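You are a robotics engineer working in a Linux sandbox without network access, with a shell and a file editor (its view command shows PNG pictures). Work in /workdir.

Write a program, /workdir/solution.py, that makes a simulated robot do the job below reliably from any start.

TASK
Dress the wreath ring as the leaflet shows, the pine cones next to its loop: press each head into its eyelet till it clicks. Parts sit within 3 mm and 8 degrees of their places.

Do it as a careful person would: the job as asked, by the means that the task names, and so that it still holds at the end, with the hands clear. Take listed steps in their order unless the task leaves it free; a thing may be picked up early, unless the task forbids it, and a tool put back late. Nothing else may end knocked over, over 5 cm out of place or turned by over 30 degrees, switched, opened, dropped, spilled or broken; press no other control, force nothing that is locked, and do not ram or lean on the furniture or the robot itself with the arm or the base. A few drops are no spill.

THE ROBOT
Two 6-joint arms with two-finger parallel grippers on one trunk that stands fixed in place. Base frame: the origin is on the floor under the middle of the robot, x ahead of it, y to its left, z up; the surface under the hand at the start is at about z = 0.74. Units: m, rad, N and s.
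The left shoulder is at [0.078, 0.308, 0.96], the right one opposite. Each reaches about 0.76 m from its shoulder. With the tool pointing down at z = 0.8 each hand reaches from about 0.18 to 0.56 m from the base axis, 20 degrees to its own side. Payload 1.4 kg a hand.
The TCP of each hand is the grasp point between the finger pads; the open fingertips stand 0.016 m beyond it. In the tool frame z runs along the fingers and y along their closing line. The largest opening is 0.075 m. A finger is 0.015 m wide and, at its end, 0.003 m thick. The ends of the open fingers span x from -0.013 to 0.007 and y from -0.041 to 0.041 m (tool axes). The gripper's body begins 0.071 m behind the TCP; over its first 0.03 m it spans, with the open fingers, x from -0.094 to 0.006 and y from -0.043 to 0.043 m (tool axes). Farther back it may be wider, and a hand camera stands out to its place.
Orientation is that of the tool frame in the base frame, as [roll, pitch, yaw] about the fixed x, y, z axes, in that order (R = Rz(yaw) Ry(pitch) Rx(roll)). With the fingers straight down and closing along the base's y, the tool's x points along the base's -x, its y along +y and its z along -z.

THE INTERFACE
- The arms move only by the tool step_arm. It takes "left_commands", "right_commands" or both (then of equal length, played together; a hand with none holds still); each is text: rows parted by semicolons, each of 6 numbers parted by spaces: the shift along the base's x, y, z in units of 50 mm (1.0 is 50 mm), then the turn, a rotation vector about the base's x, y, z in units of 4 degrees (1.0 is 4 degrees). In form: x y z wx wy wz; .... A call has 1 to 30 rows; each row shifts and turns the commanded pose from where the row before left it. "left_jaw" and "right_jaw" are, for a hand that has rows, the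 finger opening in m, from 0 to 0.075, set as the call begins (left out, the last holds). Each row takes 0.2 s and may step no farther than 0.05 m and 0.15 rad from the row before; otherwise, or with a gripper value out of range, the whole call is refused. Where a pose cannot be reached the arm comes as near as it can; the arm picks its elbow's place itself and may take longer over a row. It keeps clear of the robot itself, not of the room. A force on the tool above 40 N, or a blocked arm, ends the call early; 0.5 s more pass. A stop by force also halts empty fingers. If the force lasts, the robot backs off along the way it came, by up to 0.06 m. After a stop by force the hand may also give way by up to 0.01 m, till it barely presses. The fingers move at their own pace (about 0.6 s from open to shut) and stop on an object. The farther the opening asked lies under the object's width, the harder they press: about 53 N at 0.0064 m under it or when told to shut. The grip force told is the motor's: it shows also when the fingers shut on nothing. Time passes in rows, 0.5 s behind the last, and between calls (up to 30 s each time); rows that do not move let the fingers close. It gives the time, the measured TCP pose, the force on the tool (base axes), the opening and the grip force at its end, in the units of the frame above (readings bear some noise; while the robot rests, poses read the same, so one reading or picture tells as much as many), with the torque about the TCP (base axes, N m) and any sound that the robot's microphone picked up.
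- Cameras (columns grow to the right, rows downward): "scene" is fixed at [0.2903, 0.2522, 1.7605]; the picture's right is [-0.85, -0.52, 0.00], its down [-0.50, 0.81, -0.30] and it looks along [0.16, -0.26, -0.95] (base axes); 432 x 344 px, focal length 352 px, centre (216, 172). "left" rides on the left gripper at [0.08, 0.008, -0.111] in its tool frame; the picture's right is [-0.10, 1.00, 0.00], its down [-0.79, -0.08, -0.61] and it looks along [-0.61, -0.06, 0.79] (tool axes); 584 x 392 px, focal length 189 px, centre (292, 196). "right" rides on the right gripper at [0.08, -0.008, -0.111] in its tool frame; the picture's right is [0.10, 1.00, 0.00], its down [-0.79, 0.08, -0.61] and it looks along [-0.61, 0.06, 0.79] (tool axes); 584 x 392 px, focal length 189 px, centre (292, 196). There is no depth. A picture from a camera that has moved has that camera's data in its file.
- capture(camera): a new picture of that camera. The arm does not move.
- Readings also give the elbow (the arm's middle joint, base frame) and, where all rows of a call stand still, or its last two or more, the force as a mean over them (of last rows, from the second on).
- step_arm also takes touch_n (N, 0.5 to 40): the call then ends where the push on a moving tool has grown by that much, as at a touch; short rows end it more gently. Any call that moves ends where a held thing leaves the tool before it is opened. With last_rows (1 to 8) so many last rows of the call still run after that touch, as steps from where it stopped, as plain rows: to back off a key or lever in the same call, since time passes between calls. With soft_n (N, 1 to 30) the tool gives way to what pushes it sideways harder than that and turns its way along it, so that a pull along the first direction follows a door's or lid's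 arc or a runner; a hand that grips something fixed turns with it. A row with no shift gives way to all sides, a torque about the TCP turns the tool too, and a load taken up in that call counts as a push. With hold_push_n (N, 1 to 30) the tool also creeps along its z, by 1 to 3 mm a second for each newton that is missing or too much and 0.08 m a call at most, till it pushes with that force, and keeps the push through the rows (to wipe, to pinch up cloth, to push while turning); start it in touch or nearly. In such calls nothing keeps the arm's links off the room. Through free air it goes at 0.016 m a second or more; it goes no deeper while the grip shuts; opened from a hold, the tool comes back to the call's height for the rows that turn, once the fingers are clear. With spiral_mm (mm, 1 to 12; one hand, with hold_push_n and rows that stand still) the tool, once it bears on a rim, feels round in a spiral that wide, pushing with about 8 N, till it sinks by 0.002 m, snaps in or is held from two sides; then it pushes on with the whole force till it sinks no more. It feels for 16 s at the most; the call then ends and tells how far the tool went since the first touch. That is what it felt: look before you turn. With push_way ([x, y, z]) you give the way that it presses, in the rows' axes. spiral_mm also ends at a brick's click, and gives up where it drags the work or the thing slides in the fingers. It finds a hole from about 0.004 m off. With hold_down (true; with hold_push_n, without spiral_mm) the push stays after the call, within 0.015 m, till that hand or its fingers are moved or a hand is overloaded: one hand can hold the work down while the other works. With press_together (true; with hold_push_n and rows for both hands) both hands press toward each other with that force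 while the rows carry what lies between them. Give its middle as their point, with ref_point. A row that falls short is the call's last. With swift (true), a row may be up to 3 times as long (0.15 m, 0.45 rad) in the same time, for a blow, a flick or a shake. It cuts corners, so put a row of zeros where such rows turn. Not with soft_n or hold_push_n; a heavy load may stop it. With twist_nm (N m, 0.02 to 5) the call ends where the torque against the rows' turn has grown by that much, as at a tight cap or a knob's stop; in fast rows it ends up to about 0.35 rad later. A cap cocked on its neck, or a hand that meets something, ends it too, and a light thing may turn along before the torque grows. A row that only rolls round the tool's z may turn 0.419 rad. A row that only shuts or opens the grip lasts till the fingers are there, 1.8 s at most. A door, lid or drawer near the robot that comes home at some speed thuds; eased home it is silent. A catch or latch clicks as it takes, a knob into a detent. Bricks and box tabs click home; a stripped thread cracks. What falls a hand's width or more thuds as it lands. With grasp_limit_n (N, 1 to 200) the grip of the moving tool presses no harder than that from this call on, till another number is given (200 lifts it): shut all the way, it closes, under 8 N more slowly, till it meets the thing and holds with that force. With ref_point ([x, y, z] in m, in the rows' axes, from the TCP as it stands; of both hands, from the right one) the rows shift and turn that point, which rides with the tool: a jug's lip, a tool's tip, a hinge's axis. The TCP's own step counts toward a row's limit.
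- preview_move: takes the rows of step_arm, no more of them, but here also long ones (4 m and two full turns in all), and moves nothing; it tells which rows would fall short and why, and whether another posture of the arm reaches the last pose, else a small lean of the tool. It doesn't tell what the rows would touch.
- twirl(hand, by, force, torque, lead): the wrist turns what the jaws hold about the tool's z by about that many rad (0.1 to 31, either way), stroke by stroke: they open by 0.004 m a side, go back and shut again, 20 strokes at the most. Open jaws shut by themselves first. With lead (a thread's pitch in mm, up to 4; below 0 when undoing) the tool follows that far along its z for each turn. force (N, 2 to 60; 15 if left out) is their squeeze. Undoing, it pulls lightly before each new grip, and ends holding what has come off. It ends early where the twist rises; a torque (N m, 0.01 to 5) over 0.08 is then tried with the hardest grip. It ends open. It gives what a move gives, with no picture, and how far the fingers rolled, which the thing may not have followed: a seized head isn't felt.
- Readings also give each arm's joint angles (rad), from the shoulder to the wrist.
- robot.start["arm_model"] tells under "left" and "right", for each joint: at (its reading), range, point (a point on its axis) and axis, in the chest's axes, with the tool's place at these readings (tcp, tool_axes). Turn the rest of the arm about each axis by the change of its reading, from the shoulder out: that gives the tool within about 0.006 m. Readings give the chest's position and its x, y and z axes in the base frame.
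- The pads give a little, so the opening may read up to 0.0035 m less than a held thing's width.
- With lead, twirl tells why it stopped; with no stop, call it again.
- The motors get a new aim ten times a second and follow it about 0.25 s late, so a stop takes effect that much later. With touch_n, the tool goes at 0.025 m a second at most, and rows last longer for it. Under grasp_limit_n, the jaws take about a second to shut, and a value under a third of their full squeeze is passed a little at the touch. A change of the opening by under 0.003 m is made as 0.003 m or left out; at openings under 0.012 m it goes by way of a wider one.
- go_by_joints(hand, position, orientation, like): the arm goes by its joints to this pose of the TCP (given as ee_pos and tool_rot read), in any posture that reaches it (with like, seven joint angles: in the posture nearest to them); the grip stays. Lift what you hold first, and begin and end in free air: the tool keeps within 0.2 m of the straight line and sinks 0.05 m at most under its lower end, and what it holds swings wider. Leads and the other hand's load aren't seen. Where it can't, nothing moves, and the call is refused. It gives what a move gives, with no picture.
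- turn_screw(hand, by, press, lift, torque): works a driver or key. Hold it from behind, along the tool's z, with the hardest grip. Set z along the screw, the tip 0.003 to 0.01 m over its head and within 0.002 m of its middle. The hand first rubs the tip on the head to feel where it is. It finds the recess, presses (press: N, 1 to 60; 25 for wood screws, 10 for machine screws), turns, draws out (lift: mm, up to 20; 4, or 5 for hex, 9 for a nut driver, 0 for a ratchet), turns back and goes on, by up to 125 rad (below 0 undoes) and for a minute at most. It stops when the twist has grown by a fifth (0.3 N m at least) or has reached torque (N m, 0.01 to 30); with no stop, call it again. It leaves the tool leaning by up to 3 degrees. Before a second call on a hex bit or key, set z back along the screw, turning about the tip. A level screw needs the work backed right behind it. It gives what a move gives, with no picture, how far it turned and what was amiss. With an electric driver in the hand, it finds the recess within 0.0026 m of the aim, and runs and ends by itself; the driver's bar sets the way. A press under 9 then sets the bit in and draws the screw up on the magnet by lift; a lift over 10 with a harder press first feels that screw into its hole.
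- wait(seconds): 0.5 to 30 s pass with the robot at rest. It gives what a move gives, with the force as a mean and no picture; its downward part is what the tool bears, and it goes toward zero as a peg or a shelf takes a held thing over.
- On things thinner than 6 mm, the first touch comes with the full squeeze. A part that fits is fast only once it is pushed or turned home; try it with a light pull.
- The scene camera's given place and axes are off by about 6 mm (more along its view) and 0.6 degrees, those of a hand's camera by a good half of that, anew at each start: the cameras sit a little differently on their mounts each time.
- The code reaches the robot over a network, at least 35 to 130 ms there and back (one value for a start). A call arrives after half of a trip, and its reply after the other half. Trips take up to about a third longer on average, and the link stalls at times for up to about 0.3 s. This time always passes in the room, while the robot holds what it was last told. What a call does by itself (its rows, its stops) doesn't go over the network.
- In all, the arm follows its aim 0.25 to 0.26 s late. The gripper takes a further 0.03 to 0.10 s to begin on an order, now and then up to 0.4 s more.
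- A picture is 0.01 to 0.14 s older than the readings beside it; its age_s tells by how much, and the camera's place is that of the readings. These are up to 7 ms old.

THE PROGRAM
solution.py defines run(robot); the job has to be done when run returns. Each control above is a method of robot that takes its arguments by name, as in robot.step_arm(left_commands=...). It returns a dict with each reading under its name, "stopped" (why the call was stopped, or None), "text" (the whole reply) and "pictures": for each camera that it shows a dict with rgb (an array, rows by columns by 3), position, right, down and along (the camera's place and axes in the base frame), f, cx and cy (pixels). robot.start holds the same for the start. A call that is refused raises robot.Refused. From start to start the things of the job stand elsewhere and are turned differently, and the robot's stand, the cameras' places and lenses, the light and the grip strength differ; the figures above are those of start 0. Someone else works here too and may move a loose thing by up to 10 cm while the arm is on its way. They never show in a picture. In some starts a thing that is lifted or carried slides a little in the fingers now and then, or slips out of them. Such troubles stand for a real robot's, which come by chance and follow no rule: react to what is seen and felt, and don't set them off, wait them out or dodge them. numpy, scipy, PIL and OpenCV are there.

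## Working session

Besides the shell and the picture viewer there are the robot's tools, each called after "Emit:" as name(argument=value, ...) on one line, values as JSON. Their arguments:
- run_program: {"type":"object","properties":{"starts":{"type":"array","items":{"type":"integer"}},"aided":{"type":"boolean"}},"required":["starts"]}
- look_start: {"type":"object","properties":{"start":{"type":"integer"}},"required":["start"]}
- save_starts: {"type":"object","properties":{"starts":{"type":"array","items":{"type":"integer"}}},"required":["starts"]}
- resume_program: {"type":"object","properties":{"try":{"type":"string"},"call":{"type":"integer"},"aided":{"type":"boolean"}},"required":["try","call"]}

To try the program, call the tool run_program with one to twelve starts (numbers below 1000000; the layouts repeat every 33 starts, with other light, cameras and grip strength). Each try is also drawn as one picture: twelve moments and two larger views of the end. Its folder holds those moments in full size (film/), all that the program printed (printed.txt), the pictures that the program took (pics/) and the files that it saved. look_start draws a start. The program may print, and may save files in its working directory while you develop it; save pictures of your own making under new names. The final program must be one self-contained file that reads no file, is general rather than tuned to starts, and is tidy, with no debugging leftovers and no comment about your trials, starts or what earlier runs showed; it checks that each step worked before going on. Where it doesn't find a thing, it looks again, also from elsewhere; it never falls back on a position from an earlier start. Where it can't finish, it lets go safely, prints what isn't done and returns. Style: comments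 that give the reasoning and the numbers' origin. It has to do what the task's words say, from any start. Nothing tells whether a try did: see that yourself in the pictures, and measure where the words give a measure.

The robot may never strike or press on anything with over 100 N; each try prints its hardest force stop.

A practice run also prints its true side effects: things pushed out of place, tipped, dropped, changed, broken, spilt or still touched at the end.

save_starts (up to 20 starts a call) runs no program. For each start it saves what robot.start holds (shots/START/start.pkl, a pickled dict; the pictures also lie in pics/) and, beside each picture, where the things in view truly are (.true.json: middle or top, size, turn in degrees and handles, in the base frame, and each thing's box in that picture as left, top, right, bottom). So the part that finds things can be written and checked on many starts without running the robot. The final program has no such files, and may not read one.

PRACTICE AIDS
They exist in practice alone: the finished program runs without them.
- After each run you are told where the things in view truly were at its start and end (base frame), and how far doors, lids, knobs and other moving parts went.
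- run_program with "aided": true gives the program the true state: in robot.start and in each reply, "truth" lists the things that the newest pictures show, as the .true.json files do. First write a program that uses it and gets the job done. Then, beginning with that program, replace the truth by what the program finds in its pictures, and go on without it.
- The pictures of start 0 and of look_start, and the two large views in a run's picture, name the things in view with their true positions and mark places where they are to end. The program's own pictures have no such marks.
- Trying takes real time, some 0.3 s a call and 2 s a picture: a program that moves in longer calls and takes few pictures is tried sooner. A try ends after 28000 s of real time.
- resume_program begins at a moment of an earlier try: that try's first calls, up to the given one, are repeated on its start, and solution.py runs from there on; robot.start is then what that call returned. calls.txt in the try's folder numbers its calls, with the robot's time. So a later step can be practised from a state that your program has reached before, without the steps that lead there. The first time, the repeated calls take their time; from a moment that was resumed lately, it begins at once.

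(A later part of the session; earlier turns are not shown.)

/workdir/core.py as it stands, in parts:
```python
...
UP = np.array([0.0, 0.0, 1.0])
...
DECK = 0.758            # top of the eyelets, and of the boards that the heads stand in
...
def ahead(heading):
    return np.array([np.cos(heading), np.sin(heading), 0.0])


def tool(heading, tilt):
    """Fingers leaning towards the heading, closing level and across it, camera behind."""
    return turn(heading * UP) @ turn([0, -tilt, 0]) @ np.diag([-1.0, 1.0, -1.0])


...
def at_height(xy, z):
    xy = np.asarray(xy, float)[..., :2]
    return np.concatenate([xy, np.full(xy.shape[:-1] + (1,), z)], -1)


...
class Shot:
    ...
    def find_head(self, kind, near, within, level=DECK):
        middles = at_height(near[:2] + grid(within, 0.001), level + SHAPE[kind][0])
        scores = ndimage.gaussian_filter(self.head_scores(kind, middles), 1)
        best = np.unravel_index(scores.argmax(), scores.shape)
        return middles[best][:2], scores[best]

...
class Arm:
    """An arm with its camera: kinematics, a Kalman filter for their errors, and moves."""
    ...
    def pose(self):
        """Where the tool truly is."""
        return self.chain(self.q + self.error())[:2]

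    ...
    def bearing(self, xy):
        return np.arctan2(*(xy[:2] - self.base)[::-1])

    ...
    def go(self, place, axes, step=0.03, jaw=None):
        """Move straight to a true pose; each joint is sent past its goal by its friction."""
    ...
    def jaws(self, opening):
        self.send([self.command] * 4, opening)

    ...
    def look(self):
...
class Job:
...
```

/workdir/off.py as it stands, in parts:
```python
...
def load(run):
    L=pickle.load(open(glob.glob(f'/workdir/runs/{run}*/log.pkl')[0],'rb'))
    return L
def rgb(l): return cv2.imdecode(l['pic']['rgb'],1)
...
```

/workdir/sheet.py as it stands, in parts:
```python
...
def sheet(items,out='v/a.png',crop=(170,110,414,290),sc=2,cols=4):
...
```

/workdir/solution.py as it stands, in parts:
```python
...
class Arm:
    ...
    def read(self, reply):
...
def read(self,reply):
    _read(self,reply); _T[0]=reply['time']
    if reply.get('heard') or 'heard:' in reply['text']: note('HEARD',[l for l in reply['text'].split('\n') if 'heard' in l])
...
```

```bash
cd /workdir; sed -n 760,1080p core.py
```

```text
            if excess(0) < 0:
                return
            # The shortest way that leaves 15 mm to spare and does not shove a board.
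            shifts = grid(0.25, 0.005).reshape(-1, 2)
            cost = np.linalg.norm(shifts, axis=1) + 100 * np.maximum(excess(shifts) + 0.015, 0)
            for board in self.boards.values():
                local = (at_height(self.ring[:2] + shifts - board[:2], 0) @ turn(board[2] * UP))[:, :2]
                gap = np.linalg.norm(np.maximum(abs(local) - BOARD, 0), axis=1) - RING_RADIUS
                cost += 5 * np.maximum(-gap, 0)
            arm = min((a for a in self.arms if not a.held),
                      key=lambda a: a.distance(self.ring) - 0.02 * (a is self.active))
            self.use(arm)
            note('tow', self.ring, shifts[cost.argmin()])
            self.tow(arm, shifts[cost.argmin()])
        raise GiveUp('the ring could not be drawn within reach')

    # -- picking
    def survey_board(self, arm, swing=0.0):
        """List the heads on this arm's board."""
        near = self.boards[arm]
        board, evidence, heads = arm.survey(near, arm.bearing(near) + swing).find_board(near)
        note('head list', board, round(evidence, 2), [kind for kind, _ in heads])
        self.heads[arm] = []
        if evidence > 0.8 and board[1] * arm.side > 0:
            self.boards[arm], self.heads[arm] = board, heads

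    def grip_pose(self, arm, xy):
        heading = arm.bearing(xy)
        place = at_height(xy, GRIP_HEIGHT) - GRIP_BACK * ahead(heading)
        return place, arm.leaning(place, heading, TILT)

    def settle(self, arm, place, axes):
        """Come down round a head; friction leaves the tool some mm off, so correct for it."""
        arm.go(place, axes, 0.012)
        for _ in range(3):
            off = arm.pose()[0] - place
            if not arm.in_step or (np.linalg.norm(off[:2]) < 0.003 and abs(off[2]) < 0.0018):
                break
            note('settle', off * 1e3)
            arm.go(place, axes)
        return arm.in_step and np.linalg.norm(arm.pose()[0] - place) < 0.008

    def grip(self, arm, kind, xy):
        """Close on an upright head; False, and open again, if the width is not a head's."""
        arm.jaws(0.0)
        if not 0.034 < arm.width < 0.054:
            note('! width', arm.width)
            arm.jaws(0.06)
            return False
        place, axes = arm.pose()
        arm.held, arm.tip, arm.upright = kind, axes.T @ (at_height(xy, DECK - STEM) - place), axes.T @ UP
        return True

    def try_pick(self, arm, kind, xy, confirmed):
        """Take the head expected at xy; False if it is not there, or not any more."""
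        arm.rise()
        place, axes = self.grip_pose(arm, xy)
        arm.go_near(at_height(place, TRAVEL) - 0.01 * ahead(arm.bearing(xy)), axes, jaw=0.068)
        arm.resync()
        xy, score = arm.look().find_head(kind, xy, 0.025)
        note('high', xy, score)
        if score < 0.25:
            return False
        place, axes = self.grip_pose(arm, xy)
        arm.go(place + 0.035 * UP, axes)
        if not self.settle(arm, place, axes):
            return False
        # The board may have been shifted while the hand came down.  Seen this flat, shade can
        # falsify the distance ahead, so that is waived once a second survey has confirmed it.
        seen, score = arm.look().find_head(kind, xy, 0.025)
        off = turn(-arm.bearing(xy) * UP) @ at_height(seen - xy, 0)
        note('at', off * 1e3, score, (arm.pose()[0] - place) * 1e3)
        moved = abs(off[1]) > 0.008 or (abs(off[0] - 0.004) > 0.018 and not confirmed)
        if score < 0.2 or moved or not self.grip(arm, kind, xy):
            return False
        arm.source = xy
        arm.go(arm.pose()[0] + 0.03 * UP, arm.pose()[1], 0.008)
        return True

    def pick(self, arm, kind):
        tried = []
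        for swing in (0.0, 0.0, 0.4, -0.4, 0.0, 0.0):
            places = [xy for k, xy in self.heads[arm] if k == kind]
            if places:
                xy = min(places, key=arm.distance)
                if self.try_pick(arm, kind, xy, any(np.linalg.norm(xy - before) < 0.012 for before in tried)):
                    self.heads[arm] = [head for head in self.heads[arm] if head[1] is not xy]
                    return
                tried.append(xy)
            self.survey_board(arm, swing)
        raise GiveUp('no %s could be picked' % kind)

    def gauge(self, arm):
        """Measure the stem's end: it lies where its sight line meets its known level."""
        shot = arm.look()
        tip = arm.point(arm.tip)[0]
        pixel, score = shot.find_stem(tip, 16)
        place, axes = arm.pose()
        sight, up = shot.view.ray(pixel), axes @ arm.upright
        end = shot.view.place + sight * ((tip - shot.view.place) @ up) / (sight @ up)
        note('stem', arm.held, pixel, round(score, 2), turn(-arm.bearing(tip) * UP) @ (end - tip) * 1e3, arm.width)
        if score > 0.3:
            arm.tip = axes.T @ (end - place)
        return score > 0.3

    # -- placing
    def holding(self, arm, tip_place, heading):
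        """The tool's pose that has the stem's end at a place and the stem upright."""
        across = unit(np.array([0, 1, 0]) - arm.upright[1] * arm.upright)
        axes = turn(heading * UP) @ np.array([np.cross(across, arm.upright), across, arm.upright])
        return tip_place - axes @ arm.tip, axes

    def heading_for(self, arm, k):
        """A heading that keeps the fingers off the neighbours and the eyelet in sight."""
        holes = eyelets(self.ring)

        def cost(heading):
            total = ((heading - arm.bearing(holes[k])) / 0.6) ** 2
            for n in self.seated:
                forward, side, _ = turn(-heading * UP) @ (holes[n] - holes[k])
                # At the heads' rims an opened finger spans these stretches ahead and aside.
                gap = np.hypot(forward - np.clip(forward, -0.02, 0.005),
                               abs(side) - np.clip(abs(side), 0.024, 0.042)) - 0.024
                total += (max(0.004 - gap, 0) / 0.002) ** 2
                if -0.07 < forward < 0:
                    total += (max(0.029 - abs(side), 0) / 0.006) ** 2
            return total
        headings = sorted(arm.bearing(holes[k]) + np.arange(-0.9, 0.91, 0.05), key=cost)
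        return next((h for h in headings if arm.reaches(*self.holding(arm, holes[k] + 0.02 * UP, h), 0.75)),
                    arm.bearing(holes[k]))

    def hover(self, arm, k):
        """Bring the stem 13 mm over its eyelet, correcting by sight; False if that is not seen."""
        arm.rise()
        heading = self.heading_for(arm, k)
        # Short of the ring's middle the stem is seen against the bare table inside it.
        arm.go_near(*self.holding(arm, at_height(self.ring, 0.83) - 0.11 * ahead(heading), heading))
        self.gauge(arm)
        arm.go_near(*self.holding(arm, eyelets(self.ring)[k] + 0.07 * UP - 0.01 * ahead(heading), heading))
        arm.resync()
        arm.expect_ring(self.ring, 0.008, 0.04)
        if k not in self.see_ring(arm, arm.look(), 0.022):
            return False
        arm.go(*self.holding(arm, eyelets(self.ring)[k] + 0.013 * UP + 0.003 * ahead(heading), heading), 0.02)
        shot = arm.look()
        if not self.see_ring(arm, shot, 0.006):
            note('hover: not seen')
            return shot.shows_ring(self.ring)
        return True

    def line_up(self, arm, target):
        """Aim with the wrist alone, whose jerks move the stem by about a millimetre.

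        The last stretch is made by the shoulder alone: the other joints then stick, so the
        stem follows a known arc however the shoulder jerks.
        """
        for _ in range(9):
            tip, motion = arm.point(arm.tip)
            arc = motion[:, SHOULDER] / motion[2, SHOULDER]
            miss = (target - tip + arc * (tip[2] - target[2]))[:2]
            if np.linalg.norm(miss) < 0.0006 or np.linalg.norm(miss) > 0.02:
                break
            effect = (motion - np.outer(arc, motion[2]))[:2, WRIST]
            change = np.zeros(6)
            change[WRIST] = np.linalg.solve(effect, miss)
            change[WRIST] *= np.linalg.norm(effect, axis=0) * abs(change[WRIST]) > 0.0004
            q0 = arm.q
            arm.drive(arm.q + change + FRICTION * np.sign(change))
            note('want', change[WRIST] * 1e3, 'got', (arm.q - q0) * 1e3)
        note('aim', _, miss * 1e3, (tip[2] - DECK) * 1e3)
        return arm.in_step and np.linalg.norm(miss) < 0.004

    def depth(self, arm):
        return DECK - arm.point(arm.tip)[0][2]

    def land(self, arm):
        """Lower the stem with a few newtons at most; True if it sinks into a hole."""
        for depth in (0.006, 0.012):
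            tip, motion = arm.point(arm.tip)
            change = np.zeros(6)
            change[SHOULDER] = (DECK - depth - tip[2]) / motion[2, SHOULDER]
            change += FRICTION * np.sign(change)
            arm.drive(*[arm.q + change * t for t in (0.5, 0.8, 1)])
            note('land', self.depth(arm) * 1e3)
            if self.depth(arm) > 0.0045:
                return True
        # It stands on the ring, which tells the level of its end; the links give 1 mm.
        arm.look()
        if self.depth(arm) < 0.0015:
            arm.tip = arm.tip + arm.upright * max(self.depth(arm) - 0.0005, -0.008)
        else:
            arm.tip = arm.tip + arm.upright * (self.depth(arm) - 0.001) / 2
        return False

    def press(self, arm, forces):
        """Push straight down, harder each time, till the stem snaps home.

        The joints are springs of very unequal stiffness, so a plain downward command would
        lean the head over.  Each joint is wound up by its own share of the force instead.
        """
        for force in forces:
            if arm.snapped or not arm.in_step or self.depth(arm) > 0.0175:
                return
            wind = arm.point(arm.tip)[1].T @ (-force * UP) / STIFFNESS
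            ramp = np.linspace(0, 1, int(force / 5.5) + 2)
            arm.drive(*[arm.q + wind * t for t in np.r_[ramp[1:], 1, ramp[::-1]]])
            note('press', force, arm.snapped, self.depth(arm) * 1e3)

    def press_again(self, arm, k):
        """Take a head anew that stands loose in its eyelet, and press it."""
        for forces in ((22, 26), (26, 30), (30, 34)):
            if arm.snapped:
                return
            note('REGRIP')
            hole, axes = eyelets(self.ring)[k], arm.pose()[1]
            if not arm.in_step:
                arm.resync()
            self.settle(arm, at_height(hole, GRIP_HEIGHT) - GRIP_BACK * unit(at_height(axes[:, 2], 0)), axes)
            if not self.grip(arm, PATTERN[k], hole):
                raise Dropped
            self.press(arm, forces)
            arm.let_go()

    def place(self, arm, k):
        for _ in range(12):
            self.bring_within_reach([(arm, k)])
            self.use(arm)
            if not self.hover(arm, k):
                self.find_ring(arm)
            elif self.line_up(arm, eyelets(self.ring)[k]) and self.land(arm):
                arm.go(eyelets(self.ring)[k] - 0.012 * UP - arm.pose()[1] @ arm.tip, arm.pose()[1], 0.004)
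                self.press(arm, (20, 25))
                # A leaning stem wedges, and would lift the ring.  Let go, it drops in straight.
                if arm.snapped or (0.0065 < self.depth(arm) < 0.0165 and arm.look().shows_ring(self.ring)):
                    arm.let_go()
                    self.press_again(arm, k)
                    return
        raise GiveUp('the %s did not go into its eyelet' % PATTERN[k])

    def put_back(self, arm):
        """Lower a head that cannot be placed to where it was taken, and let go."""
        arm.rise()
        heading = arm.bearing(arm.source)
        arm.go_near(*self.holding(arm, at_height(arm.source, 0.83), heading))
        arm.go(*self.holding(arm, at_height(arm.source, DECK + 0.013), heading), 0.02)
        self.line_up(arm, at_height(arm.source, DECK))
        self.land(arm)
        arm.let_go()

    # -- the order of work
    def tasks(self):
        """(arm, eyelet) for the heads in sight: those on the left go to the eyelets on the left."""
        tasks = []
        for kind in STEPS:
            holes = sorted((k for k in range(11) if PATTERN[k] == kind and k not in self.seated),
                           key=lambda k: -eyelets(self.ring)[k, 1])
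            arms = [arm for arm in self.arms for head, _ in self.heads[arm] if head == kind]
            tasks += sorted(zip(arms, holes), key=lambda task: task[0] is not self.active)
        return tasks

    def next_task(self):
        """The next head of the leaflet's first unfinished step; looks again for a missing one."""
        kind = min((PATTERN[k] for k in range(11) if k not in self.seated), key=STEPS.index)
        for swing in (0.0, 0.4, -0.4, None):
            if self.tasks() and PATTERN[self.tasks()[0][1]] == kind:
                self.bring_within_reach(self.tasks())
                return self.tasks()[0]
            for arm in self.arms if swing is not None else ():
                self.use(arm)
                self.survey_board(arm, swing)
        raise GiveUp('no %s was found' % kind)

    def work(self):
        for arm in self.arms:
            arm.park()
        for arm in self.arms:
            self.use(arm)
            self.calibrate(arm)
            self.survey_board(arm)
        while len(self.seated) < 11:
            arm, k = self.next_task()
            self.use(arm)
            note('TASK', arm.hand, k, PATTERN[k])
            try:
                arm.snapped = False
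                self.pick(arm, PATTERN[k])
                arm.snapped = False
                self.place(arm, k)
            except Dropped:
                note('DROPPED', arm.pose()[0])
                arm.held = None
                if not arm.snapped:
                    at = arm.pose()[0]
                    arm.survey(at, arm.bearing(at))
                    arm.survey(at, arm.bearing(at) + 0.5)
                    raise GiveUp('dropped')
            self.seated.append(k)
            if not arm.snapped:
                self.silent.append(k)
            arm.rise()


def run(robot):
    job = Job(robot)
    try:
        job.work()
    except GiveUp as trouble:
        print('Stopped:', trouble)
    for arm in sorted(job.arms, key=lambda a: a is not job.active):
        if arm.held:
            try:
                job.put_back(arm)
            except (GiveUp, Dropped):
                arm.let_go()
        arm.park()
    missing = [PATTERN[k] for k in range(11) if k not in job.seated or k in job.silent]
    print('Not pressed in: ' + ', '.join(missing) if missing else 'All eleven heads have snapped in.')
```

```bash
cd /workdir; cat devwrap.py off.py mk.sh ed.py sum.py; ls runs | tail -30
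```

```text
import pickle as _pk, traceback as _tb, sys as _sys
np.set_printoptions(suppress=True, linewidth=170, precision=4)
_LOG=[]; _T=[0]; _F=open('notes.txt','w'); _J=[None]
def note(*w):
    w=[np.round(x,4 if np.abs(x).max()<0.9 else 1) if isinstance(x,(np.ndarray,float,np.floating)) else x for x in w]
    print('%5.1f #%d'%(_T[0],len(_LOG)-1),*w,file=_F,flush=True)
_look=Arm.look; _read=Arm.read; _run=run; _init=Job.__init__
def read(self,reply):
    _read(self,reply); _T[0]=reply['time']
    if reply.get('heard') or 'heard:' in reply['text']: note('HEARD',[l for l in reply['text'].split('\n') if 'heard' in l])
class _R:
    def __init__(s,r): s.r=r; s.start=r.start; s.Refused=r.Refused; s.truth=None; s.n=0
    def __getattr__(s,k):
        def f(**a):
            s.n+=1; r=getattr(s.r,k)(**a)
            if k=='capture': s.truth=r.get('truth')
            return r
        return f
def look(self):
    shot=_look(self); fr=_sys._getframe(1); p=dict(self.picture); p['rgb']=cv2.imencode('.png',p['rgb'])[1]
    st={k:(v.copy() if isinstance(v,np.ndarray) else v) for k,v in self.__dict__.items() if k not in('robot','picture','reply')}
    _LOG.append(dict(tag=fr.f_code.co_name,t=_T[0],call=self.robot.n,arm=st,pic=p,truth=self.robot.truth,seated=list(_J[0].seated),ring=_J[0].ring.copy()))
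    return shot
def init(self,robot): _J[0]=self; _init(self,robot)
Arm.look=look; Arm.read=read; Job.__init__=init
def run(robot):
    try: _run(_R(robot))
    except Exception: note(_tb.format_exc()); print(_tb.format_exc()[-300:])
    finally: _pk.dump(_LOG,open('log.pkl','wb'))
import pickle,glob,numpy as np,cv2,core
from core import *
from sheet import sheet
np.set_printoptions(suppress=True, linewidth=170, precision=4)
def load(run):
    L=pickle.load(open(glob.glob(f'/workdir/runs/{run}*/log.pkl')[0],'rb'))
    return L
def rgb(l): return cv2.imdecode(l['pic']['rgb'],1)
def restore(l):
    a=Arm.__new__(Arm); a.__dict__.update({k:(v.copy() if isinstance(v,np.ndarray) else v) for k,v in l['arm'].items()}); a.picture=dict(l['pic']); v=a.view(); im=rgb(l).astype(np.float32)
    return a,Shot(im,v,a.unhidden(v,im.shape[:2]),a.grey)
def show(L,I,crop=None,sc=1,cols=3): sheet([(rgb(L[i]),'%d %s'%(i,L[i]['tag'])) for i in I],crop=crop,sc=sc,cols=cols)
cd /workdir; cat core.py devwrap.py > solution.py; python3 -c "import ast;ast.parse(open('solution.py').read())"
s=open('/workdir/core.py').read()
def rep(a,b):
    global s
    assert s.count(a)==1,(s.count(a),a)
    s=s.replace(a,b)
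def between(a,b,new):
    global s
    i=s.index(a); j=s.index(b,i) if b else len(s); s=s[:i]+new+s[j:]
def save(): open('/workdir/core.py','w').write(s)
import sys,glob,re,pickle,numpy as np
pat=sys.argv[1]
for d in sorted(glob.glob(f'runs/{pat}*'),key=lambda s:(s[:8],int(s.split('start')[1]))):
    try: lines=open(d+'/notes.txt').read().split('\n')
    except Exception: continue
    out=[];cur='';n=0;lands=0
    for l in lines:
        m=re.match(r'\s*[\d.]+ (#-?\d+) (.*)',l)
        if not m:
            if l.strip(): out.append(l[:100])
            continue
        i,t=m.groups(); t=re.sub(r'np.int64\((\d+)\)',r'\1',re.sub(' +',' ',t))
        if t.startswith('TASK'): cur=t.split()[1][0]+t.split()[2]; n=0
        if t.startswith('aim'):
            n+=1; lands+=1
            if n>1: out.append(f'{cur}{i} retry')
        if re.match('stop|unreach|REGR|refus|ring:|hover|DROP|Trace|SL|FALL|!',t) or (t.startswith('HEARD') and 'snap' not in t): out.append(f'{cur}{i} {t[:70]}')
        if t.startswith('find_ring') and cur: out.append(f'{cur}{i} find_ring')
        if t.startswith('stem'):
            v=[float(x) for x in re.findall(r'-?\d+\.?\d*(?:e-?\d+)?',t)]
            if v[2]<0.45 or np.hypot(v[3],v[4])>4.5: out.append(f'{cur}{i} {t[:70]}')
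        if t.startswith('head list') and cur and (not out or 'resurvey' not in out[-1]): out.append(f'{cur}{i} resurvey')
    print('==',d[5:],lines[-2][:5],'lands',lands,open(d+'/printed.txt').read().strip()[-90:].replace('\n',' / '))
    print('   ',' | '.join(out)[:int(sys.argv[2]) if len(sys.argv)>2 else 700])
014_start2
015_start2
016_start2
017_start2
018_start2
019_start2
019_start3
019_start4
020_start0
020_start1
020_start13
020_start5
020_start6
020_start7
020_start8
020_start9
021_start39
021_start40
021_start43
021_start44
021_start45
021_start46
022_start47
022_start48
022_start49
022_start50
022_start51
022_start52
022_start53
022_start54
```

```bash
cd /workdir; for s in 47 48; do echo == $s; grep -n "" runs/022_start$s/notes.txt | tail -22 | cut -c1-170; tail -16 runs/022_start$s/calls.txt | cut -c1-220; done
```

```text
== 47
227:441.2 #78 settle [-2.4  0.2 -2. ]
228:442.0 #79 at [ 3.  -0.1  0. ] 0.8268 [-1.7  0.5 -1. ]
229:449.5 #80 stem berries [296.7 147.7] 0.75 [1.3 1.5 0. ] 0.0469
230:451.8 #81 ring 2 2 1 [0.4784 0.0133 0.0335]
231:453.6 #82 ring 1 1 2 [0.4787 0.0128 0.0334]
232:454.8 #82 want [-26.   -3.1] got [  3.4  -0.8   1.5 -24.   -8.1   0.1]
233:455.5 #82 want [-3.6  5. ] got [-1.1  0.6 -0.6  1.2  3.3 -0.5]
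234:456.3 #82 want [-4.1  0. ] got [-0.147   0.2435 -0.3979  0.1055 -0.0718 -0.1371]
235:457.1 #82 want [-3.7  0. ] got [0. 0. 0. 0. 0. 0.]
236:457.8 #82 want [-3.7  0. ] got [ 0.5 -0.6  1.  -2.6  0.7  1.2]
237:457.8 #82 aim 5 [ 0.5794 -0.059 ] 12.7
238:459.0 #82 land 4.5
239:460.2 #82 land 10.5
240:463.9 #82 HEARD ['heard: snap']
241:463.9 #82 press 20 True 13.1
242:470.7 #82 TASK left 3 berries
243:474.2 #83 high [0.621 0.303] 0.878
244:476.8 #83 settle [-2.7 -1.  -2.6]
245:477.6 #83 moving [-0.001  -0.0004  0.0006]
246:478.7 #84 at [ 2. -2.  0.] 0.8394 [ 3.  -1.5  2.9]
247:486.8 #84 stop stopped in row 8 (left hand): the held thing left the tool; the commanded pose is now the measured one
248:486.8 #84 DROPPED [0.4883 0.1375 0.87  ]
426 476.8 s step_arm
427 477.6 s step_arm
428 477.6 s capture
429 478.7 s wait
430 478.7 s capture
431 480.6 s step_arm
432 482.4 s step_arm
433 484.1 s step_arm
434 486.8 s step_arm
435 487.6 s go_by_joints
436 489.3 s step_arm
437 489.4 s capture
438 491.0 s step_arm
439 491.0 s capture
440 493.0 s step_arm
441 493.8 s step_arm
== 48
212:407.7 #78 land 5.0
213:411.2 #78 HEARD ['heard: snap']
214:411.2 #78 press 20 True 13.2
215:415.5 #78 TASK right 7 berries
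216:418.3 #79 high [ 0.487 -0.273] 0.8697
217:420.9 #79 settle [-2.7 -0.6 -2.1]
218:421.6 #80 at [ 2.  -0.1  0. ] 0.8078 [-2.1 -0.8 -1.7]
219:429.2 #81 stem berries [292.9 150.2] 0.9 [ 0.2  1.2 -0. ] 0.0471
220:431.7 #82 ring 1 1 0 [ 0.49    0.021  -0.0597]
221:433.5 #83 ring 1 1 1 [ 0.4896  0.0205 -0.0601]
222:434.6 #83 want [-15.5  -8.8] got [  1.5  -0.8   2.1 -16.7 -10.2  -0.3]
223:434.6 #83 aim 1 [ 0.3721 -0.0467] 11.4
224:435.8 #83 land 4.0
225:437.0 #83 land 11.2
226:440.6 #83 HEARD ['heard: snap']
227:440.6 #83 press 20 True 13.2
228:447.2 #83 TASK left 3 berries
229:450.7 #84 high [0.646 0.334] 0.8698
230:453.4 #84 settle [-3.5 -1.4 -2.1]
231:454.2 #85 at [ 3.9 -1.2  0. ] 0.7974 [-0.1977 -0.8677 -0.0506]
232:461.1 #85 stop stopped in row 7 (left hand): the held thing left the tool; the commanded pose is now the measured one
233:461.1 #85 DROPPED [0.5271 0.1911 0.8678]
400 450.8 s capture
401 451.9 s step_arm
402 453.4 s step_arm
403 454.2 s step_arm
404 454.3 s capture
405 456.0 s step_arm
406 457.6 s step_arm
407 458.7 s step_arm
408 461.1 s step_arm
409 461.9 s go_by_joints
410 463.7 s step_arm
411 463.7 s capture
412 465.3 s step_arm
413 465.4 s capture
414 467.2 s step_arm
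415 468.0 s step_arm
```

```bash
cd /workdir; grep -h "stem berries" runs/02[012]_*/notes.txt | cut -c1-120 | awk '{print $NF}' | sort -n | uniq -c | head -50; ls runs/022_start47 runs/022_start47/film
```

```text
      1 0.0448
      2 0.0456
     10 0.0458
      7 0.0459
      2 0.0461
      8 0.0462
      6 0.0464
      6 0.0465
      2 0.0467
      2 0.0468
      9 0.0469
      1 0.0471
runs/022_start47:
calls.txt
film
film.png
log.pkl
notes.txt
pics
printed.txt
solution.py

runs/022_start47/film:
00_0s.png
01_26s.png
02_50s.png
03_73s.png
04_97s.png
05_125s.png
06_168s.png
07_209s.png
08_261s.png
09_327s.png
10_405s.png
11_494s.png
```

```bash
cd /workdir; cat sheet.py; python3 -c "
from off import *
A=load('022_start47'); B=load('022_start48')
print(len(A),len(B))
sheet([(rgb(A[i]),'47 %d %s'%(i,A[i]['tag'])) for i in (84,85,86)]+[(rgb(B[i]),'48 %d %s'%(i,B[i]['tag'])) for i in (85,86,87)],sc=1,cols=3)
"
```

```text
import sys,pickle,numpy as np,cv2,glob
def sheet(items,out='v/a.png',crop=(170,110,414,290),sc=2,cols=4):
    ims=[]
    for im,tag in items:
        im=im[::-1,::-1]
        if crop: im=im[crop[1]:crop[3],crop[0]:crop[2]]
        im=cv2.resize(im,None,fx=sc,fy=sc,interpolation=cv2.INTER_CUBIC); cv2.putText(im,tag,(3,14),0,0.5,(255,255,0),1); ims.append(im)
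    while len(ims)%cols: ims.append(ims[0]*0)
    cv2.imwrite(out,np.vstack([np.hstack(ims[i:i+cols]) for i in range(0,len(ims),cols)])[...,::-1])
87 88
```

View /workdir/v/a.png

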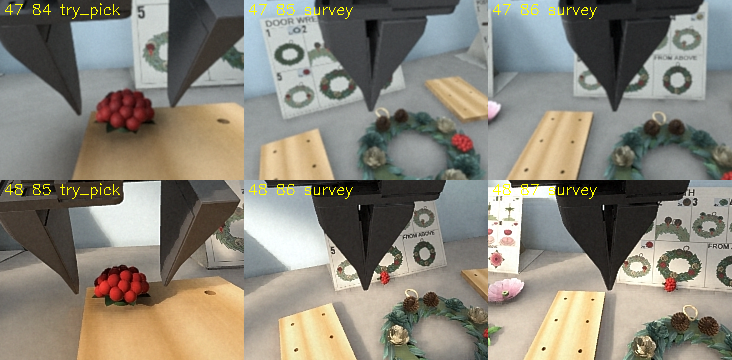

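```bash
cd /workdir; python3 - <<'E'
import json,glob
f=sorted(glob.glob('shots/*/pics/*scene*.true.json')+glob.glob('shots/*/*scene*.true.json'))[0]
d=json.load(open(f))
d=d if isinstance(d,list) else d.get('things',d)
for t in d: print({k:v for k,v in t.items() if k!='box'})
E
cat > exp1.py <<'E'
import numpy as np
def run(robot):
    def st(rows,**k):
        r=robot.step_arm(left_commands=';'.join(' '.join('%.4f'%(v/0.05) for v in row)+' 0 0 0' for row in rows),**k)
        print(round(r['time'],1),np.round(r['left_ee_pos'],4),r['left_width'],r['left_finger_force'],r['stopped'])
        return r
    def cap():
        r=robot.capture(camera='left')
        print([ (t.get('name'),t.get('middle')) for t in r.get('truth',[]) if 'berr' in str(t.get('name'))])
    cap()
    st([(0,0,0)]*4,left_jaw=0.0); cap()
    st([(0,0,0.008)]*4); cap()
    st([(-0.005,0,0.014)]*4); cap()
    for i in range(5):
        st([(-0.02,-0.02,0)]*2); cap()
    st([(0,0,0)]*20); cap()
E
cp exp1.py solution.py
```

```text
{'name': 'wreath ring', 'centre': [0.534, -0.035, 0.753], 'size': [0.283, 0.312, 0.026], 'yaw': -90.0, 'tilt': 0, 'foot_top_z': [0.74, 0.766]}
{'name': 'cream rose', 'centre': [0.489, 0.241, 0.766], 'size': [0.049, 0.049, 0.045], 'yaw': 37.0, 'tilt': 0, 'foot_top_z': [0.744, 0.789]}
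{'name': 'teal succulent', 'centre': [0.393, 0.292, 0.765], 'size': [0.05, 0.05, 0.041], 'yaw': -74.0, 'tilt': 0, 'foot_top_z': [0.744, 0.785]}
{'name': 'red berry cluster', 'centre': [0.459, -0.308, 0.766], 'size': [0.049, 0.049, 0.044], 'yaw': 153.0, 'tilt': 0, 'foot_top_z': [0.744, 0.788]}
{'name': 'cream rose', 'centre': [0.48, -0.235, 0.766], 'size': [0.049, 0.049, 0.045], 'yaw': 116.0, 'tilt': 0, 'foot_top_z': [0.744, 0.789]}
{'name': 'teal succulent', 'centre': [0.534, -0.329, 0.765], 'size': [0.05, 0.05, 0.041], 'yaw': -133.0, 'tilt': 0, 'foot_top_z': [0.744, 0.785]}
{'name': 'pine cone', 'centre': [0.414, 0.219, 0.77], 'size': [0.042, 0.042, 0.052], 'yaw': -37.0, 'tilt': 0, 'foot_top_z': [0.744, 0.796]}
{'name': 'pine cone', 'centre': [0.63, -0.277, 0.77], 'size': [0.042, 0.042, 0.052], 'yaw': -96.0, 'tilt': 0, 'foot_top_z': [0.744, 0.796]}
{'name': 'teal succulent', 'centre': [0.564, 0.262, 0.765], 'size': [0.05, 0.05, 0.041], 'yaw': 111.0, 'tilt': 0, 'foot_top_z': [0.744, 0.785]}
{'name': 'cream rose', 'centre': [0.555, -0.256, 0.766], 'size': [0.049, 0.049, 0.045], 'yaw': -170.0, 'tilt': 0, 'foot_top_z': [0.744, 0.789]}
{'name': 'red berry cluster', 'centre': [0.543, 0.335, 0.766], 'size': [0.049, 0.049, 0.044], 'yaw': 74.0, 'tilt': 0, 'foot_top_z': [0.744, 0.788]}
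{'name': 'teal succulent', 'centre': [0.468, 0.314, 0.765], 'size': [0.05, 0.05, 0.041], 'yaw': 0.0, 'tilt': 0, 'foot_top_z': [0.744, 0.785]}
{'name': 'drilled board', 'centre': [0.545, -0.292, 0.749], 'size': [0.136, 0.224, 0.018], 'yaw': -106.0, 'tilt': 0, 'foot_top_z': [0.74, 0.758]}
{'name': 'small leaf ring', 'centre': [0.488, 0.487, 0.751], 'size': [0.099, 0.092, 0.022], 'yaw': -44.0, 'tilt': 0, 'foot_top_z': [0.74, 0.762]}
{'name': 'square post', 'centre': [0.514, -0.482, 0.751], 'size': [0.022, 0.022, 0.229], 'yaw': -90.0, 'tilt': 90, 'foot_top_z': [0.74, 0.762]}
{'name': 'drilled board', 'centre': [0.478, 0.277, 0.749], 'size': [0.136, 0.224, 0.018], 'yaw': -74.0, 'tilt': 0, 'foot_top_z': [0.74, 0.758]}
```

Emit:
resume_program(try="022_start47", call=430, aided=true)

```text
start 47: the program ran to its end; ended at 494 s after 19 calls; force stops 0; side effects: wr berries on the floor; picture: runs/023_start47/film.png
truly, at the start (base frame, m): wreath ring middle [0.539, 0.03, 0.753], turned -89.0 degrees; cream rose middle [0.541, 0.233, 0.766], turned 19.0 degrees; teal succulent middle [0.466, 0.312, 0.765], turned -92.0 degrees; red berry cluster middle [0.512, -0.28, 0.766], turned 155.0 degrees; cream rose middle [0.531, -0.206, 0.766], turned 118.0 degrees; teal succulent middle [0.588, -0.299, 0.765], turned -131.0 degrees; pine cone middle [0.463, 0.236, 0.77], turned -55.0 degrees; pine cone middle [0.682, -0.245, 0.77], turned -94.0 degrees; teal succulent middle [0.619, 0.23, 0.765], turned 93.0 degrees; cream rose middle [0.606, -0.226, 0.766], turned -168.0 degrees; red berry cluster middle [0.622, 0.306, 0.766], turned 56.0 degrees; teal succulent middle [0.544, 0.309, 0.765], turned -18.0 degrees; small leaf ring middle [0.488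, 0.487, 0.751], turned -44.0 degrees; drilled board middle [0.597, -0.262, 0.749], turned -104.0 degrees; medium petal ring middle [0.49, 0.624, 0.754], turned 25.0 degrees; square post middle [0.514, -0.482, 0.751], turned -90.0 degrees
truly, at the end (base frame, m): wreath ring middle [0.492, 0.013, 0.753], turned -88.0 degrees; cream rose middle [0.489, 0.114, 0.767], turned 3.0 degrees; teal succulent middle [0.542, 0.092, 0.765], turned -119.0 degrees; red berry cluster middle [0.438, -0.081, 0.766], turned 149.0 degrees; cream rose middle [0.375, 0.01, 0.767], turned -178.0 degrees; teal succulent middle [0.546, -0.062, 0.765], turned -106.0 degrees; pine cone middle [0.574, 0.045, 0.77], turned -73.0 degrees; pine cone middle [0.576, -0.013, 0.77], turned -60.0 degrees; teal succulent middle [0.393, -0.045, 0.765], turned 55.0 degrees; cream rose middle [0.495, -0.087, 0.767], turned -150.0 degrees; teal succulent middle [0.39, 0.065, 0.765], turned -55.0 degrees; drilled board middle [0.54, 0.27, 0.749], turned -92.0 degrees; square post middle [0.514, -0.482, 0.751], turned -90.0 degrees; drilled board middle [0.596, -0.262, 0.749], turned -104.0 degrees; square post middle [0.514, -0.54, 0.751], turned -90.0 degrees; small leaf ring middle [0.488, 0.487, 0.751], turned -44.0 degrees
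[('red berry cluster', None), ('red berry cluster', None)]
480.4 [0.6232 0.3035 0.7866] 0.0428 59.3 None
[('red berry cluster', None), ('red berry cluster', None)]
481.8 [0.6184 0.3039 0.8057] 0.0428 58.8 None
[('red berry cluster', None), ('red berry cluster', None)]
483.8 [0.6032 0.3041 0.8679] 0.0414 58.5 None
[('red berry cluster', None), ('red berry cluster', None)]
484.8 [0.5613 0.2648 0.8687] 0.0414 58.3 None
[('red berry cluster', None), ('red berry cluster', None)]
485.8 [0.5223 0.2264 0.8687] 0.0414 58.8 None
[('red berry cluster', None), ('red berry cluster', None)]
486.9 [0.4826 0.1839 0.8697] 0.0 0.3 stopped in row 2 (left hand): the held thing left the tool; the commanded pose is now the measured one
[('red berry cluster', None), ('red berry cluster', None)]
488.0 [0.4418 0.1448 0.8651] 0.0 44.9 None
[('red berry cluster', None), ('red berry cluster', None)]
489.0 [0.4048 0.1024 0.8665] 0.0 45.6 None
[('red berry cluster', None), ('red berry cluster', None)]
493.6 [0.4038 0.1023 0.8669] 0.0 45.6 None
[('red berry cluster', None), ('red berry cluster', None)]
```

```bash
cd /workdir; sed -i "s/t.get('middle')/t.get('centre'),t.get('tilt')/; s/    cap()\n    st/XX/" exp1.py; python3 - <<'E'
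s=open('/workdir/exp1.py').read()
s=s.replace("    st([(0,0,0)]*4,left_jaw=0.0); cap()","    st([(0.002,0,-0.004),(0.002,0,-0.004)])\n    st([(0,0,0)]*4,left_jaw=0.0); cap()")
s=s.replace("print([ (t.get('name'),t.get('centre'),t.get('tilt')) for t in r.get('truth',[]) if 'berr' in str(t.get('name'))])","print([ (t.get('centre'),t.get('tilt')) for t in r.get('truth',[]) if 'berr' in str(t.get('name')) and t['centre'][1]>-0.05])")
open('/workdir/solution.py','w').write(s)
E
```

```text
(no output)
```

Emit:
resume_program(try="022_start47", call=430, aided=true)

```text
start 47: the program ran to its end; ended at 494 s after 20 calls; force stops 0; side effects: wr berries is still touched; picture: runs/024_start47/film.png
truly, at the start (base frame, m): wreath ring middle [0.539, 0.03, 0.753], turned -89.0 degrees; cream rose middle [0.541, 0.233, 0.766], turned 19.0 degrees; teal succulent middle [0.466, 0.312, 0.765], turned -92.0 degrees; red berry cluster middle [0.512, -0.28, 0.766], turned 155.0 degrees; cream rose middle [0.531, -0.206, 0.766], turned 118.0 degrees; teal succulent middle [0.588, -0.299, 0.765], turned -131.0 degrees; pine cone middle [0.463, 0.236, 0.77], turned -55.0 degrees; pine cone middle [0.682, -0.245, 0.77], turned -94.0 degrees; teal succulent middle [0.619, 0.23, 0.765], turned 93.0 degrees; cream rose middle [0.606, -0.226, 0.766], turned -168.0 degrees; red berry cluster middle [0.622, 0.306, 0.766], turned 56.0 degrees; teal succulent middle [0.544, 0.309, 0.765], turned -18.0 degrees; small leaf ring middle [0.488, 0.487, 0.751], turned -44.0 degrees; drilled board middle [0.597, -0.262, 0.749], turned -104.0 degrees; medium petal ring middle [0.49, 0.624, 0.754], turned 25.0 degrees; square post middle [0.514, -0.482,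 0.751], turned -90.0 degrees
truly, at the end (base frame, m): wreath ring middle [0.492, 0.013, 0.753], turned -88.0 degrees; cream rose middle [0.489, 0.114, 0.767], turned 3.0 degrees; teal succulent middle [0.542, 0.092, 0.765], turned -119.0 degrees; red berry cluster middle [0.438, -0.081, 0.766], turned 149.0 degrees; cream rose middle [0.375, 0.01, 0.767], turned -178.0 degrees; teal succulent middle [0.546, -0.062, 0.765], turned -106.0 degrees; pine cone middle [0.574, 0.045, 0.77], turned -73.0 degrees; pine cone middle [0.576, -0.013, 0.77], turned -60.0 degrees; teal succulent middle [0.393, -0.045, 0.765], turned 55.0 degrees; cream rose middle [0.495, -0.087, 0.767], turned -150.0 degrees; red berry cluster middle [0.401, 0.104, 0.843], turned 55.0 degrees; teal succulent middle [0.39, 0.065, 0.765], turned -55.0 degrees; drilled board middle [0.541, 0.27, 0.749], turned -92.0 degrees; square post middle [0.514, -0.482, 0.751], turned -90.0 degrees; drilled board middle [0.596, -0.262, 0.749], turned -104.0 degrees; square post middle [0.514, -0.54, 0.751], turned -90.0 degrees
[([0.621, 0.305, 0.766], 0)]
479.8 [0.6254 0.3036 0.7823] 0.0679 0.0 None
481.4 [0.6267 0.3032 0.783 ] 0.0435 59.4 None
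[([0.622, 0.304, 0.766], 1)]
482.8 [0.6232 0.3041 0.7983] 0.0435 59.4 None
[([0.618, 0.304, 0.781], 1)]
484.2 [0.6086 0.3038 0.858 ] 0.0435 59.0 None
[([0.603, 0.304, 0.841], 1)]
485.3 [0.5667 0.266  0.8599] 0.0435 58.7 None
[([0.561, 0.267, 0.842], 1)]
486.3 [0.5257 0.2242 0.8601] 0.0435 58.9 None
[([0.52, 0.225, 0.843], 1)]
487.3 [0.485  0.1851 0.8597] 0.0435 58.7 None
[([0.479, 0.186, 0.842], 1)]
488.3 [0.4468 0.143  0.8614] 0.0435 59.0 None
[([0.441, 0.144, 0.843], 1)]
489.4 [0.4069 0.1016 0.8614] 0.0435 58.5 None
[([0.401, 0.104, 0.843], 1)]
494.0 [0.4067 0.1017 0.8616] 0.0433 58.1 None
[([0.401, 0.104, 0.843], 1)]
```

```bash
cd /workdir; cat > solution.py <<'E'
import numpy as np
def run(robot):
    def st(rows,**k):
        return robot.step_arm(left_commands=';'.join(' '.join('%.4f'%(v/0.05) for v in row)+' 0 0 0' for row in rows),**k)
    r=st([(0,0,0)]); p0=np.array(r['left_ee_pos']); print(p0,r['left_tool_rot'])
    for dz in (0.004,0.001,-0.002,-0.005,-0.008):
        out=[]
        for dx in (-0.008,-0.004,0,0.004,0.008,0.012):
            goal=p0+[dx,0,dz]
            for i in range(5):
                e=goal-np.array(r['left_ee_pos'])
                if np.linalg.norm(e[[0,2]])<0.0012: break
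                r=st([e*0.8,(0,0,0)])
            p=np.array(r['left_ee_pos'])
            r=st([(0,0,0)]*6,left_jaw=0.0)
            out.append('(%4.1f,%4.1f) %.1f'%(*((np.array(r['left_ee_pos'])-p0)[[0,2]]*1e3),r['left_width']*1e3))
            r=st([(0,0,0)]*4,left_jaw=0.062)
        print(' | '.join(out))
E
```

```text
(no output)
```

Emit:
resume_program(try="022_start47", call=430)

```text
start 47: the program ran to its end; ended at 678 s after 145 calls; force stops 1, the hardest at 40 N; side effects: none; picture: runs/025_start47/film.png
truly, at the start (base frame, m): wreath ring middle [0.539, 0.03, 0.753], turned -89.0 degrees; cream rose middle [0.541, 0.233, 0.766], turned 19.0 degrees; teal succulent middle [0.466, 0.312, 0.765], turned -92.0 degrees; red berry cluster middle [0.512, -0.28, 0.766], turned 155.0 degrees; cream rose middle [0.531, -0.206, 0.766], turned 118.0 degrees; teal succulent middle [0.588, -0.299, 0.765], turned -131.0 degrees; pine cone middle [0.463, 0.236, 0.77], turned -55.0 degrees; pine cone middle [0.682, -0.245, 0.77], turned -94.0 degrees; teal succulent middle [0.619, 0.23, 0.765], turned 93.0 degrees; cream rose middle [0.606, -0.226, 0.766], turned -168.0 degrees; red berry cluster middle [0.622, 0.306, 0.766], turned 56.0 degrees; teal succulent middle [0.544, 0.309, 0.765], turned -18.0 degrees; small leaf ring middle [0.488, 0.487, 0.751], turned -44.0 degrees; drilled board middle [0.597, -0.262, 0.749], turned -104.0 degrees; medium petal ring middle [0.49, 0.624, 0.754], turned 25.0 degrees; square post middle [0.514, -0.482, 0.751], turned -90.0 degrees
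truly, at the end (base frame, m): wreath ring middle [0.492, 0.013, 0.753], turned -88.0 degrees; cream rose middle [0.489, 0.114, 0.767], turned 3.0 degrees; teal succulent middle [0.542, 0.092, 0.765], turned -119.0 degrees; red berry cluster middle [0.438, -0.081, 0.766], turned 149.0 degrees; cream rose middle [0.375, 0.01, 0.767], turned -178.0 degrees; teal succulent middle [0.546, -0.062, 0.765], turned -106.0 degrees; pine cone middle [0.574, 0.045, 0.77], turned -73.0 degrees; pine cone middle [0.576, -0.013, 0.77], turned -60.0 degrees; teal succulent middle [0.393, -0.045, 0.765], turned 55.0 degrees; cream rose middle [0.495, -0.087, 0.767], turned -150.0 degrees; red berry cluster middle [0.665, 0.302, 0.766], turned 20.0 degrees; teal succulent middle [0.39, 0.065, 0.765], turned -55.0 degrees; drilled board middle [0.583, 0.276, 0.749], turned -98.0 degrees; large petal ring middle [0.642, 0.53, 0.753], turned 2.0 degrees; wreath leaflet middle [0.837, 0.064, 0.873], turned -93.0 degrees; square post middle [0.514, -0.482, 0.751], turned -90.0 degrees
[0.6207 0.3036 0.7851] [3.131, 0.616, -3.133]
(-1.7,21.6) 0.0 | (-4.5, 7.2) 35.8 | ( 4.9,13.8) 0.0 | ( 8.3, 9.4) 0.0 | ( 7.5, 5.0) 0.0 | (13.6, 7.3) 0.0
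(-9.9,-0.6) 0.0 | (-4.2,-0.2) 0.0 | ( 0.5, 1.6) 0.0 | ( 4.9, 1.3) 0.0 | ( 7.5, 0.3) 0.0 | (11.1, 0.6) 0.0
(-8.0,-0.1) 0.0 | (-4.8,-3.8) 0.0 | (-0.5,-1.9) 0.0 | ( 3.3,-1.8) 0.0 | ( 7.9,-1.7) 0.0 | (11.1,-2.7) 0.0
(-5.8,-1.4) 0.0 | (-4.4,-6.3) 0.0 | ( 0.9,-4.9) 0.0 | ( 5.3,-4.6) 0.0 | ( 8.6,-5.4) 0.0 | (12.4,-4.5) 0.0
(-13.3,-10.7) 0.0 | (-3.7,-8.9) 0.0 | ( 0.4,-7.5) 0.0 | ( 3.9,-6.9) 0.0 | ( 8.2,-8.1) 0.0 | (11.3,-8.0) 0.0
```

```bash
cd /workdir; cat > mkres.py <<'E'
"""usage: mkres.py RUN LOGIDX body.py  -> solution.py that restores the job at that look and runs body(job, robot)"""
import sys,pickle,base64,glob
run,idx,body=sys.argv[1],int(sys.argv[2]),sys.argv[3]
L=pickle.load(open(glob.glob(f'/workdir/runs/{run}*/log.pkl')[0],'rb'))
arms={}
for l in L[:idx+1]: arms[l['arm']['hand']]=l['arm']
l=L[idx]
S=dict(arms=arms,ring=l['ring'],seated=l['seated'],active=l['arm']['hand'],job=l.get('job'))
print('call',l['call'],l['tag'],l['t'],l['seated'])
src=open('core.py').read()+open('devwrap.py').read()+'''
import base64 as _b
_S=_pk.loads(_b.b64decode(%r))
def _restore(robot):
    job=Job.__new__(Job); _J[0]=job; job.arms=[]
    for hand in ('left','right'):
        a=Arm.__new__(Arm); a.__dict__.update(_S['arms'][hand]); a.robot=robot; job.arms.append(a)
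    job.ring,job.seated,job.silent=_S['ring'],list(_S['seated']),[]
    job.boards={a:np.array([0.52,0.27*a.side,0.0]) for a in job.arms}; job.heads={a:[] for a in job.arms}
    if _S['job']:
        for a in job.arms: job.boards[a]=_S['job']['boards'][a.hand]; job.heads[a]=_S['job']['heads'][a.hand]
    job.active=[a for a in job.arms if a.hand==_S['active']][0]
    r=robot.wait(seconds=0.5)
    for a in job.arms:
        old=a.reading[0]; a.read(r)
        if np.linalg.norm(old-a.reading[0])>0.003: a.command,a.in_step=a.reading,False
    return job
'''%base64.b64encode(pickle.dumps(S))+open(body).read()+'''
def _run(robot): body(_restore(robot),robot)
'''
open('solution.py','w').write(src)
E
python3 - <<'E'
s=open('/workdir/devwrap.py').read()
s=s.replace("ring=_J[0].ring.copy()))","ring=_J[0].ring.copy(),job=dict(boards={a.hand:b.copy() for a,b in _J[0].boards.items()},heads={a.hand:list(b) for a,b in _J[0].heads.items()})))")
open('/workdir/devwrap.py','w').write(s)
E
cat > b1.py <<'E'
def body(job,robot):
    arm=job.active
    xy=np.array([0.621,0.303]); h=arm.bearing(xy)
    axes=tool(h,0.62)
    for z in (0.783,0.7795,0.777):
        out=[]
        for d in (0.008,0.004,0.0,-0.004):
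            place=at_height(xy,z)-d*ahead(h)
            arm.go(place+0.01*UP,axes); arm.go(place,axes)
            for _ in range(4):
                if np.linalg.norm(arm.pose()[0]-place)<0.0015: break
                arm.go(place,axes)
            s=arm.look(); seen,sc=s.find_head('berries',xy,0.025)
            arm.jaws(0.0); p=arm.pose()[0]; w=arm.width; arm.look()
            out.append('(d %4.1f z %.1f) w %.1f seen %.1f'%((at_height(xy,0)-p)@ahead(h)*1e3,(p[2]-DECK)*1e3,w*1e3,at_height(seen-xy,0)@ahead(h)*1e3))
            arm.jaws(0.064)
        print(' | '.join(out))
E
python3 mkres.py 022_start47 84 b1.py
```

```text
call 430 try_pick 478.7 [0, 10, 9, 1, 4, 6, 2, 5, 8, 7]
```

Emit:
resume_program(try="022_start47", call=430)

```text
start 47: the program ran to its end; ended at 568 s after 113 calls; force stops 0; side effects: none; picture: runs/026_start47/film.png
truly, at the start (base frame, m): wreath ring middle [0.539, 0.03, 0.753], turned -89.0 degrees; cream rose middle [0.541, 0.233, 0.766], turned 19.0 degrees; teal succulent middle [0.466, 0.312, 0.765], turned -92.0 degrees; red berry cluster middle [0.512, -0.28, 0.766], turned 155.0 degrees; cream rose middle [0.531, -0.206, 0.766], turned 118.0 degrees; teal succulent middle [0.588, -0.299, 0.765], turned -131.0 degrees; pine cone middle [0.463, 0.236, 0.77], turned -55.0 degrees; pine cone middle [0.682, -0.245, 0.77], turned -94.0 degrees; teal succulent middle [0.619, 0.23, 0.765], turned 93.0 degrees; cream rose middle [0.606, -0.226, 0.766], turned -168.0 degrees; red berry cluster middle [0.622, 0.306, 0.766], turned 56.0 degrees; teal succulent middle [0.544, 0.309, 0.765], turned -18.0 degrees; small leaf ring middle [0.488, 0.487, 0.751], turned -44.0 degrees; drilled board middle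 [0.597, -0.262, 0.749], turned -104.0 degrees; medium petal ring middle [0.49, 0.624, 0.754], turned 25.0 degrees; square post middle [0.514, -0.482, 0.751], turned -90.0 degrees
truly, at the end (base frame, m): wreath ring middle [0.492, 0.013, 0.753], turned -88.0 degrees; cream rose middle [0.489, 0.114, 0.767], turned 3.0 degrees; teal succulent middle [0.542, 0.092, 0.765], turned -119.0 degrees; red berry cluster middle [0.438, -0.081, 0.766], turned 149.0 degrees; cream rose middle [0.375, 0.01, 0.767], turned -178.0 degrees; teal succulent middle [0.546, -0.062, 0.765], turned -106.0 degrees; pine cone middle [0.574, 0.045, 0.77], turned -73.0 degrees; pine cone middle [0.576, -0.013, 0.77], turned -60.0 degrees; teal succulent middle [0.393, -0.045, 0.765], turned 55.0 degrees; cream rose middle [0.495, -0.087, 0.767], turned -150.0 degrees; red berry cluster middle [0.621, 0.305, 0.766], turned 60.0 degrees; teal succulent middle [0.39, 0.065, 0.765], turned -55.0 degrees; drilled board middle [0.542, 0.27, 0.749], turned -92.0 degrees; large petal ring middle [0.642, 0.53, 0.753], turned 2.0 degrees; wreath leaflet middle [0.837, 0.064, 0.873], turned -93.0 degrees; square post middle [0.514, -0.482, 0.751], turned -90.0 degrees
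(d  7.5 z 25.5) w 44.2 seen 2.0 | (d  5.8 z 22.9) w 45.7 seen 1.0 | (d  0.9 z 24.6) w 43.9 seen 3.0 | (d -2.7 z 20.9) w 43.8 seen -0.0
(d  7.9 z 21.9) w 46.0 seen -0.0 | (d  4.7 z 21.3) w 46.9 seen 2.0 | (d  3.0 z 20.9) w 46.9 seen 1.0 | (d -4.6 z 20.5) w 43.2 seen 2.0
(d  7.8 z 19.1) w 46.9 seen 3.0 | (d  5.2 z 18.9) w 46.9 seen 2.0 | (d  0.7 z 17.8) w 46.8 seen -0.0 | (d -4.2 z 19.3) w 43.7 seen -1.0
```

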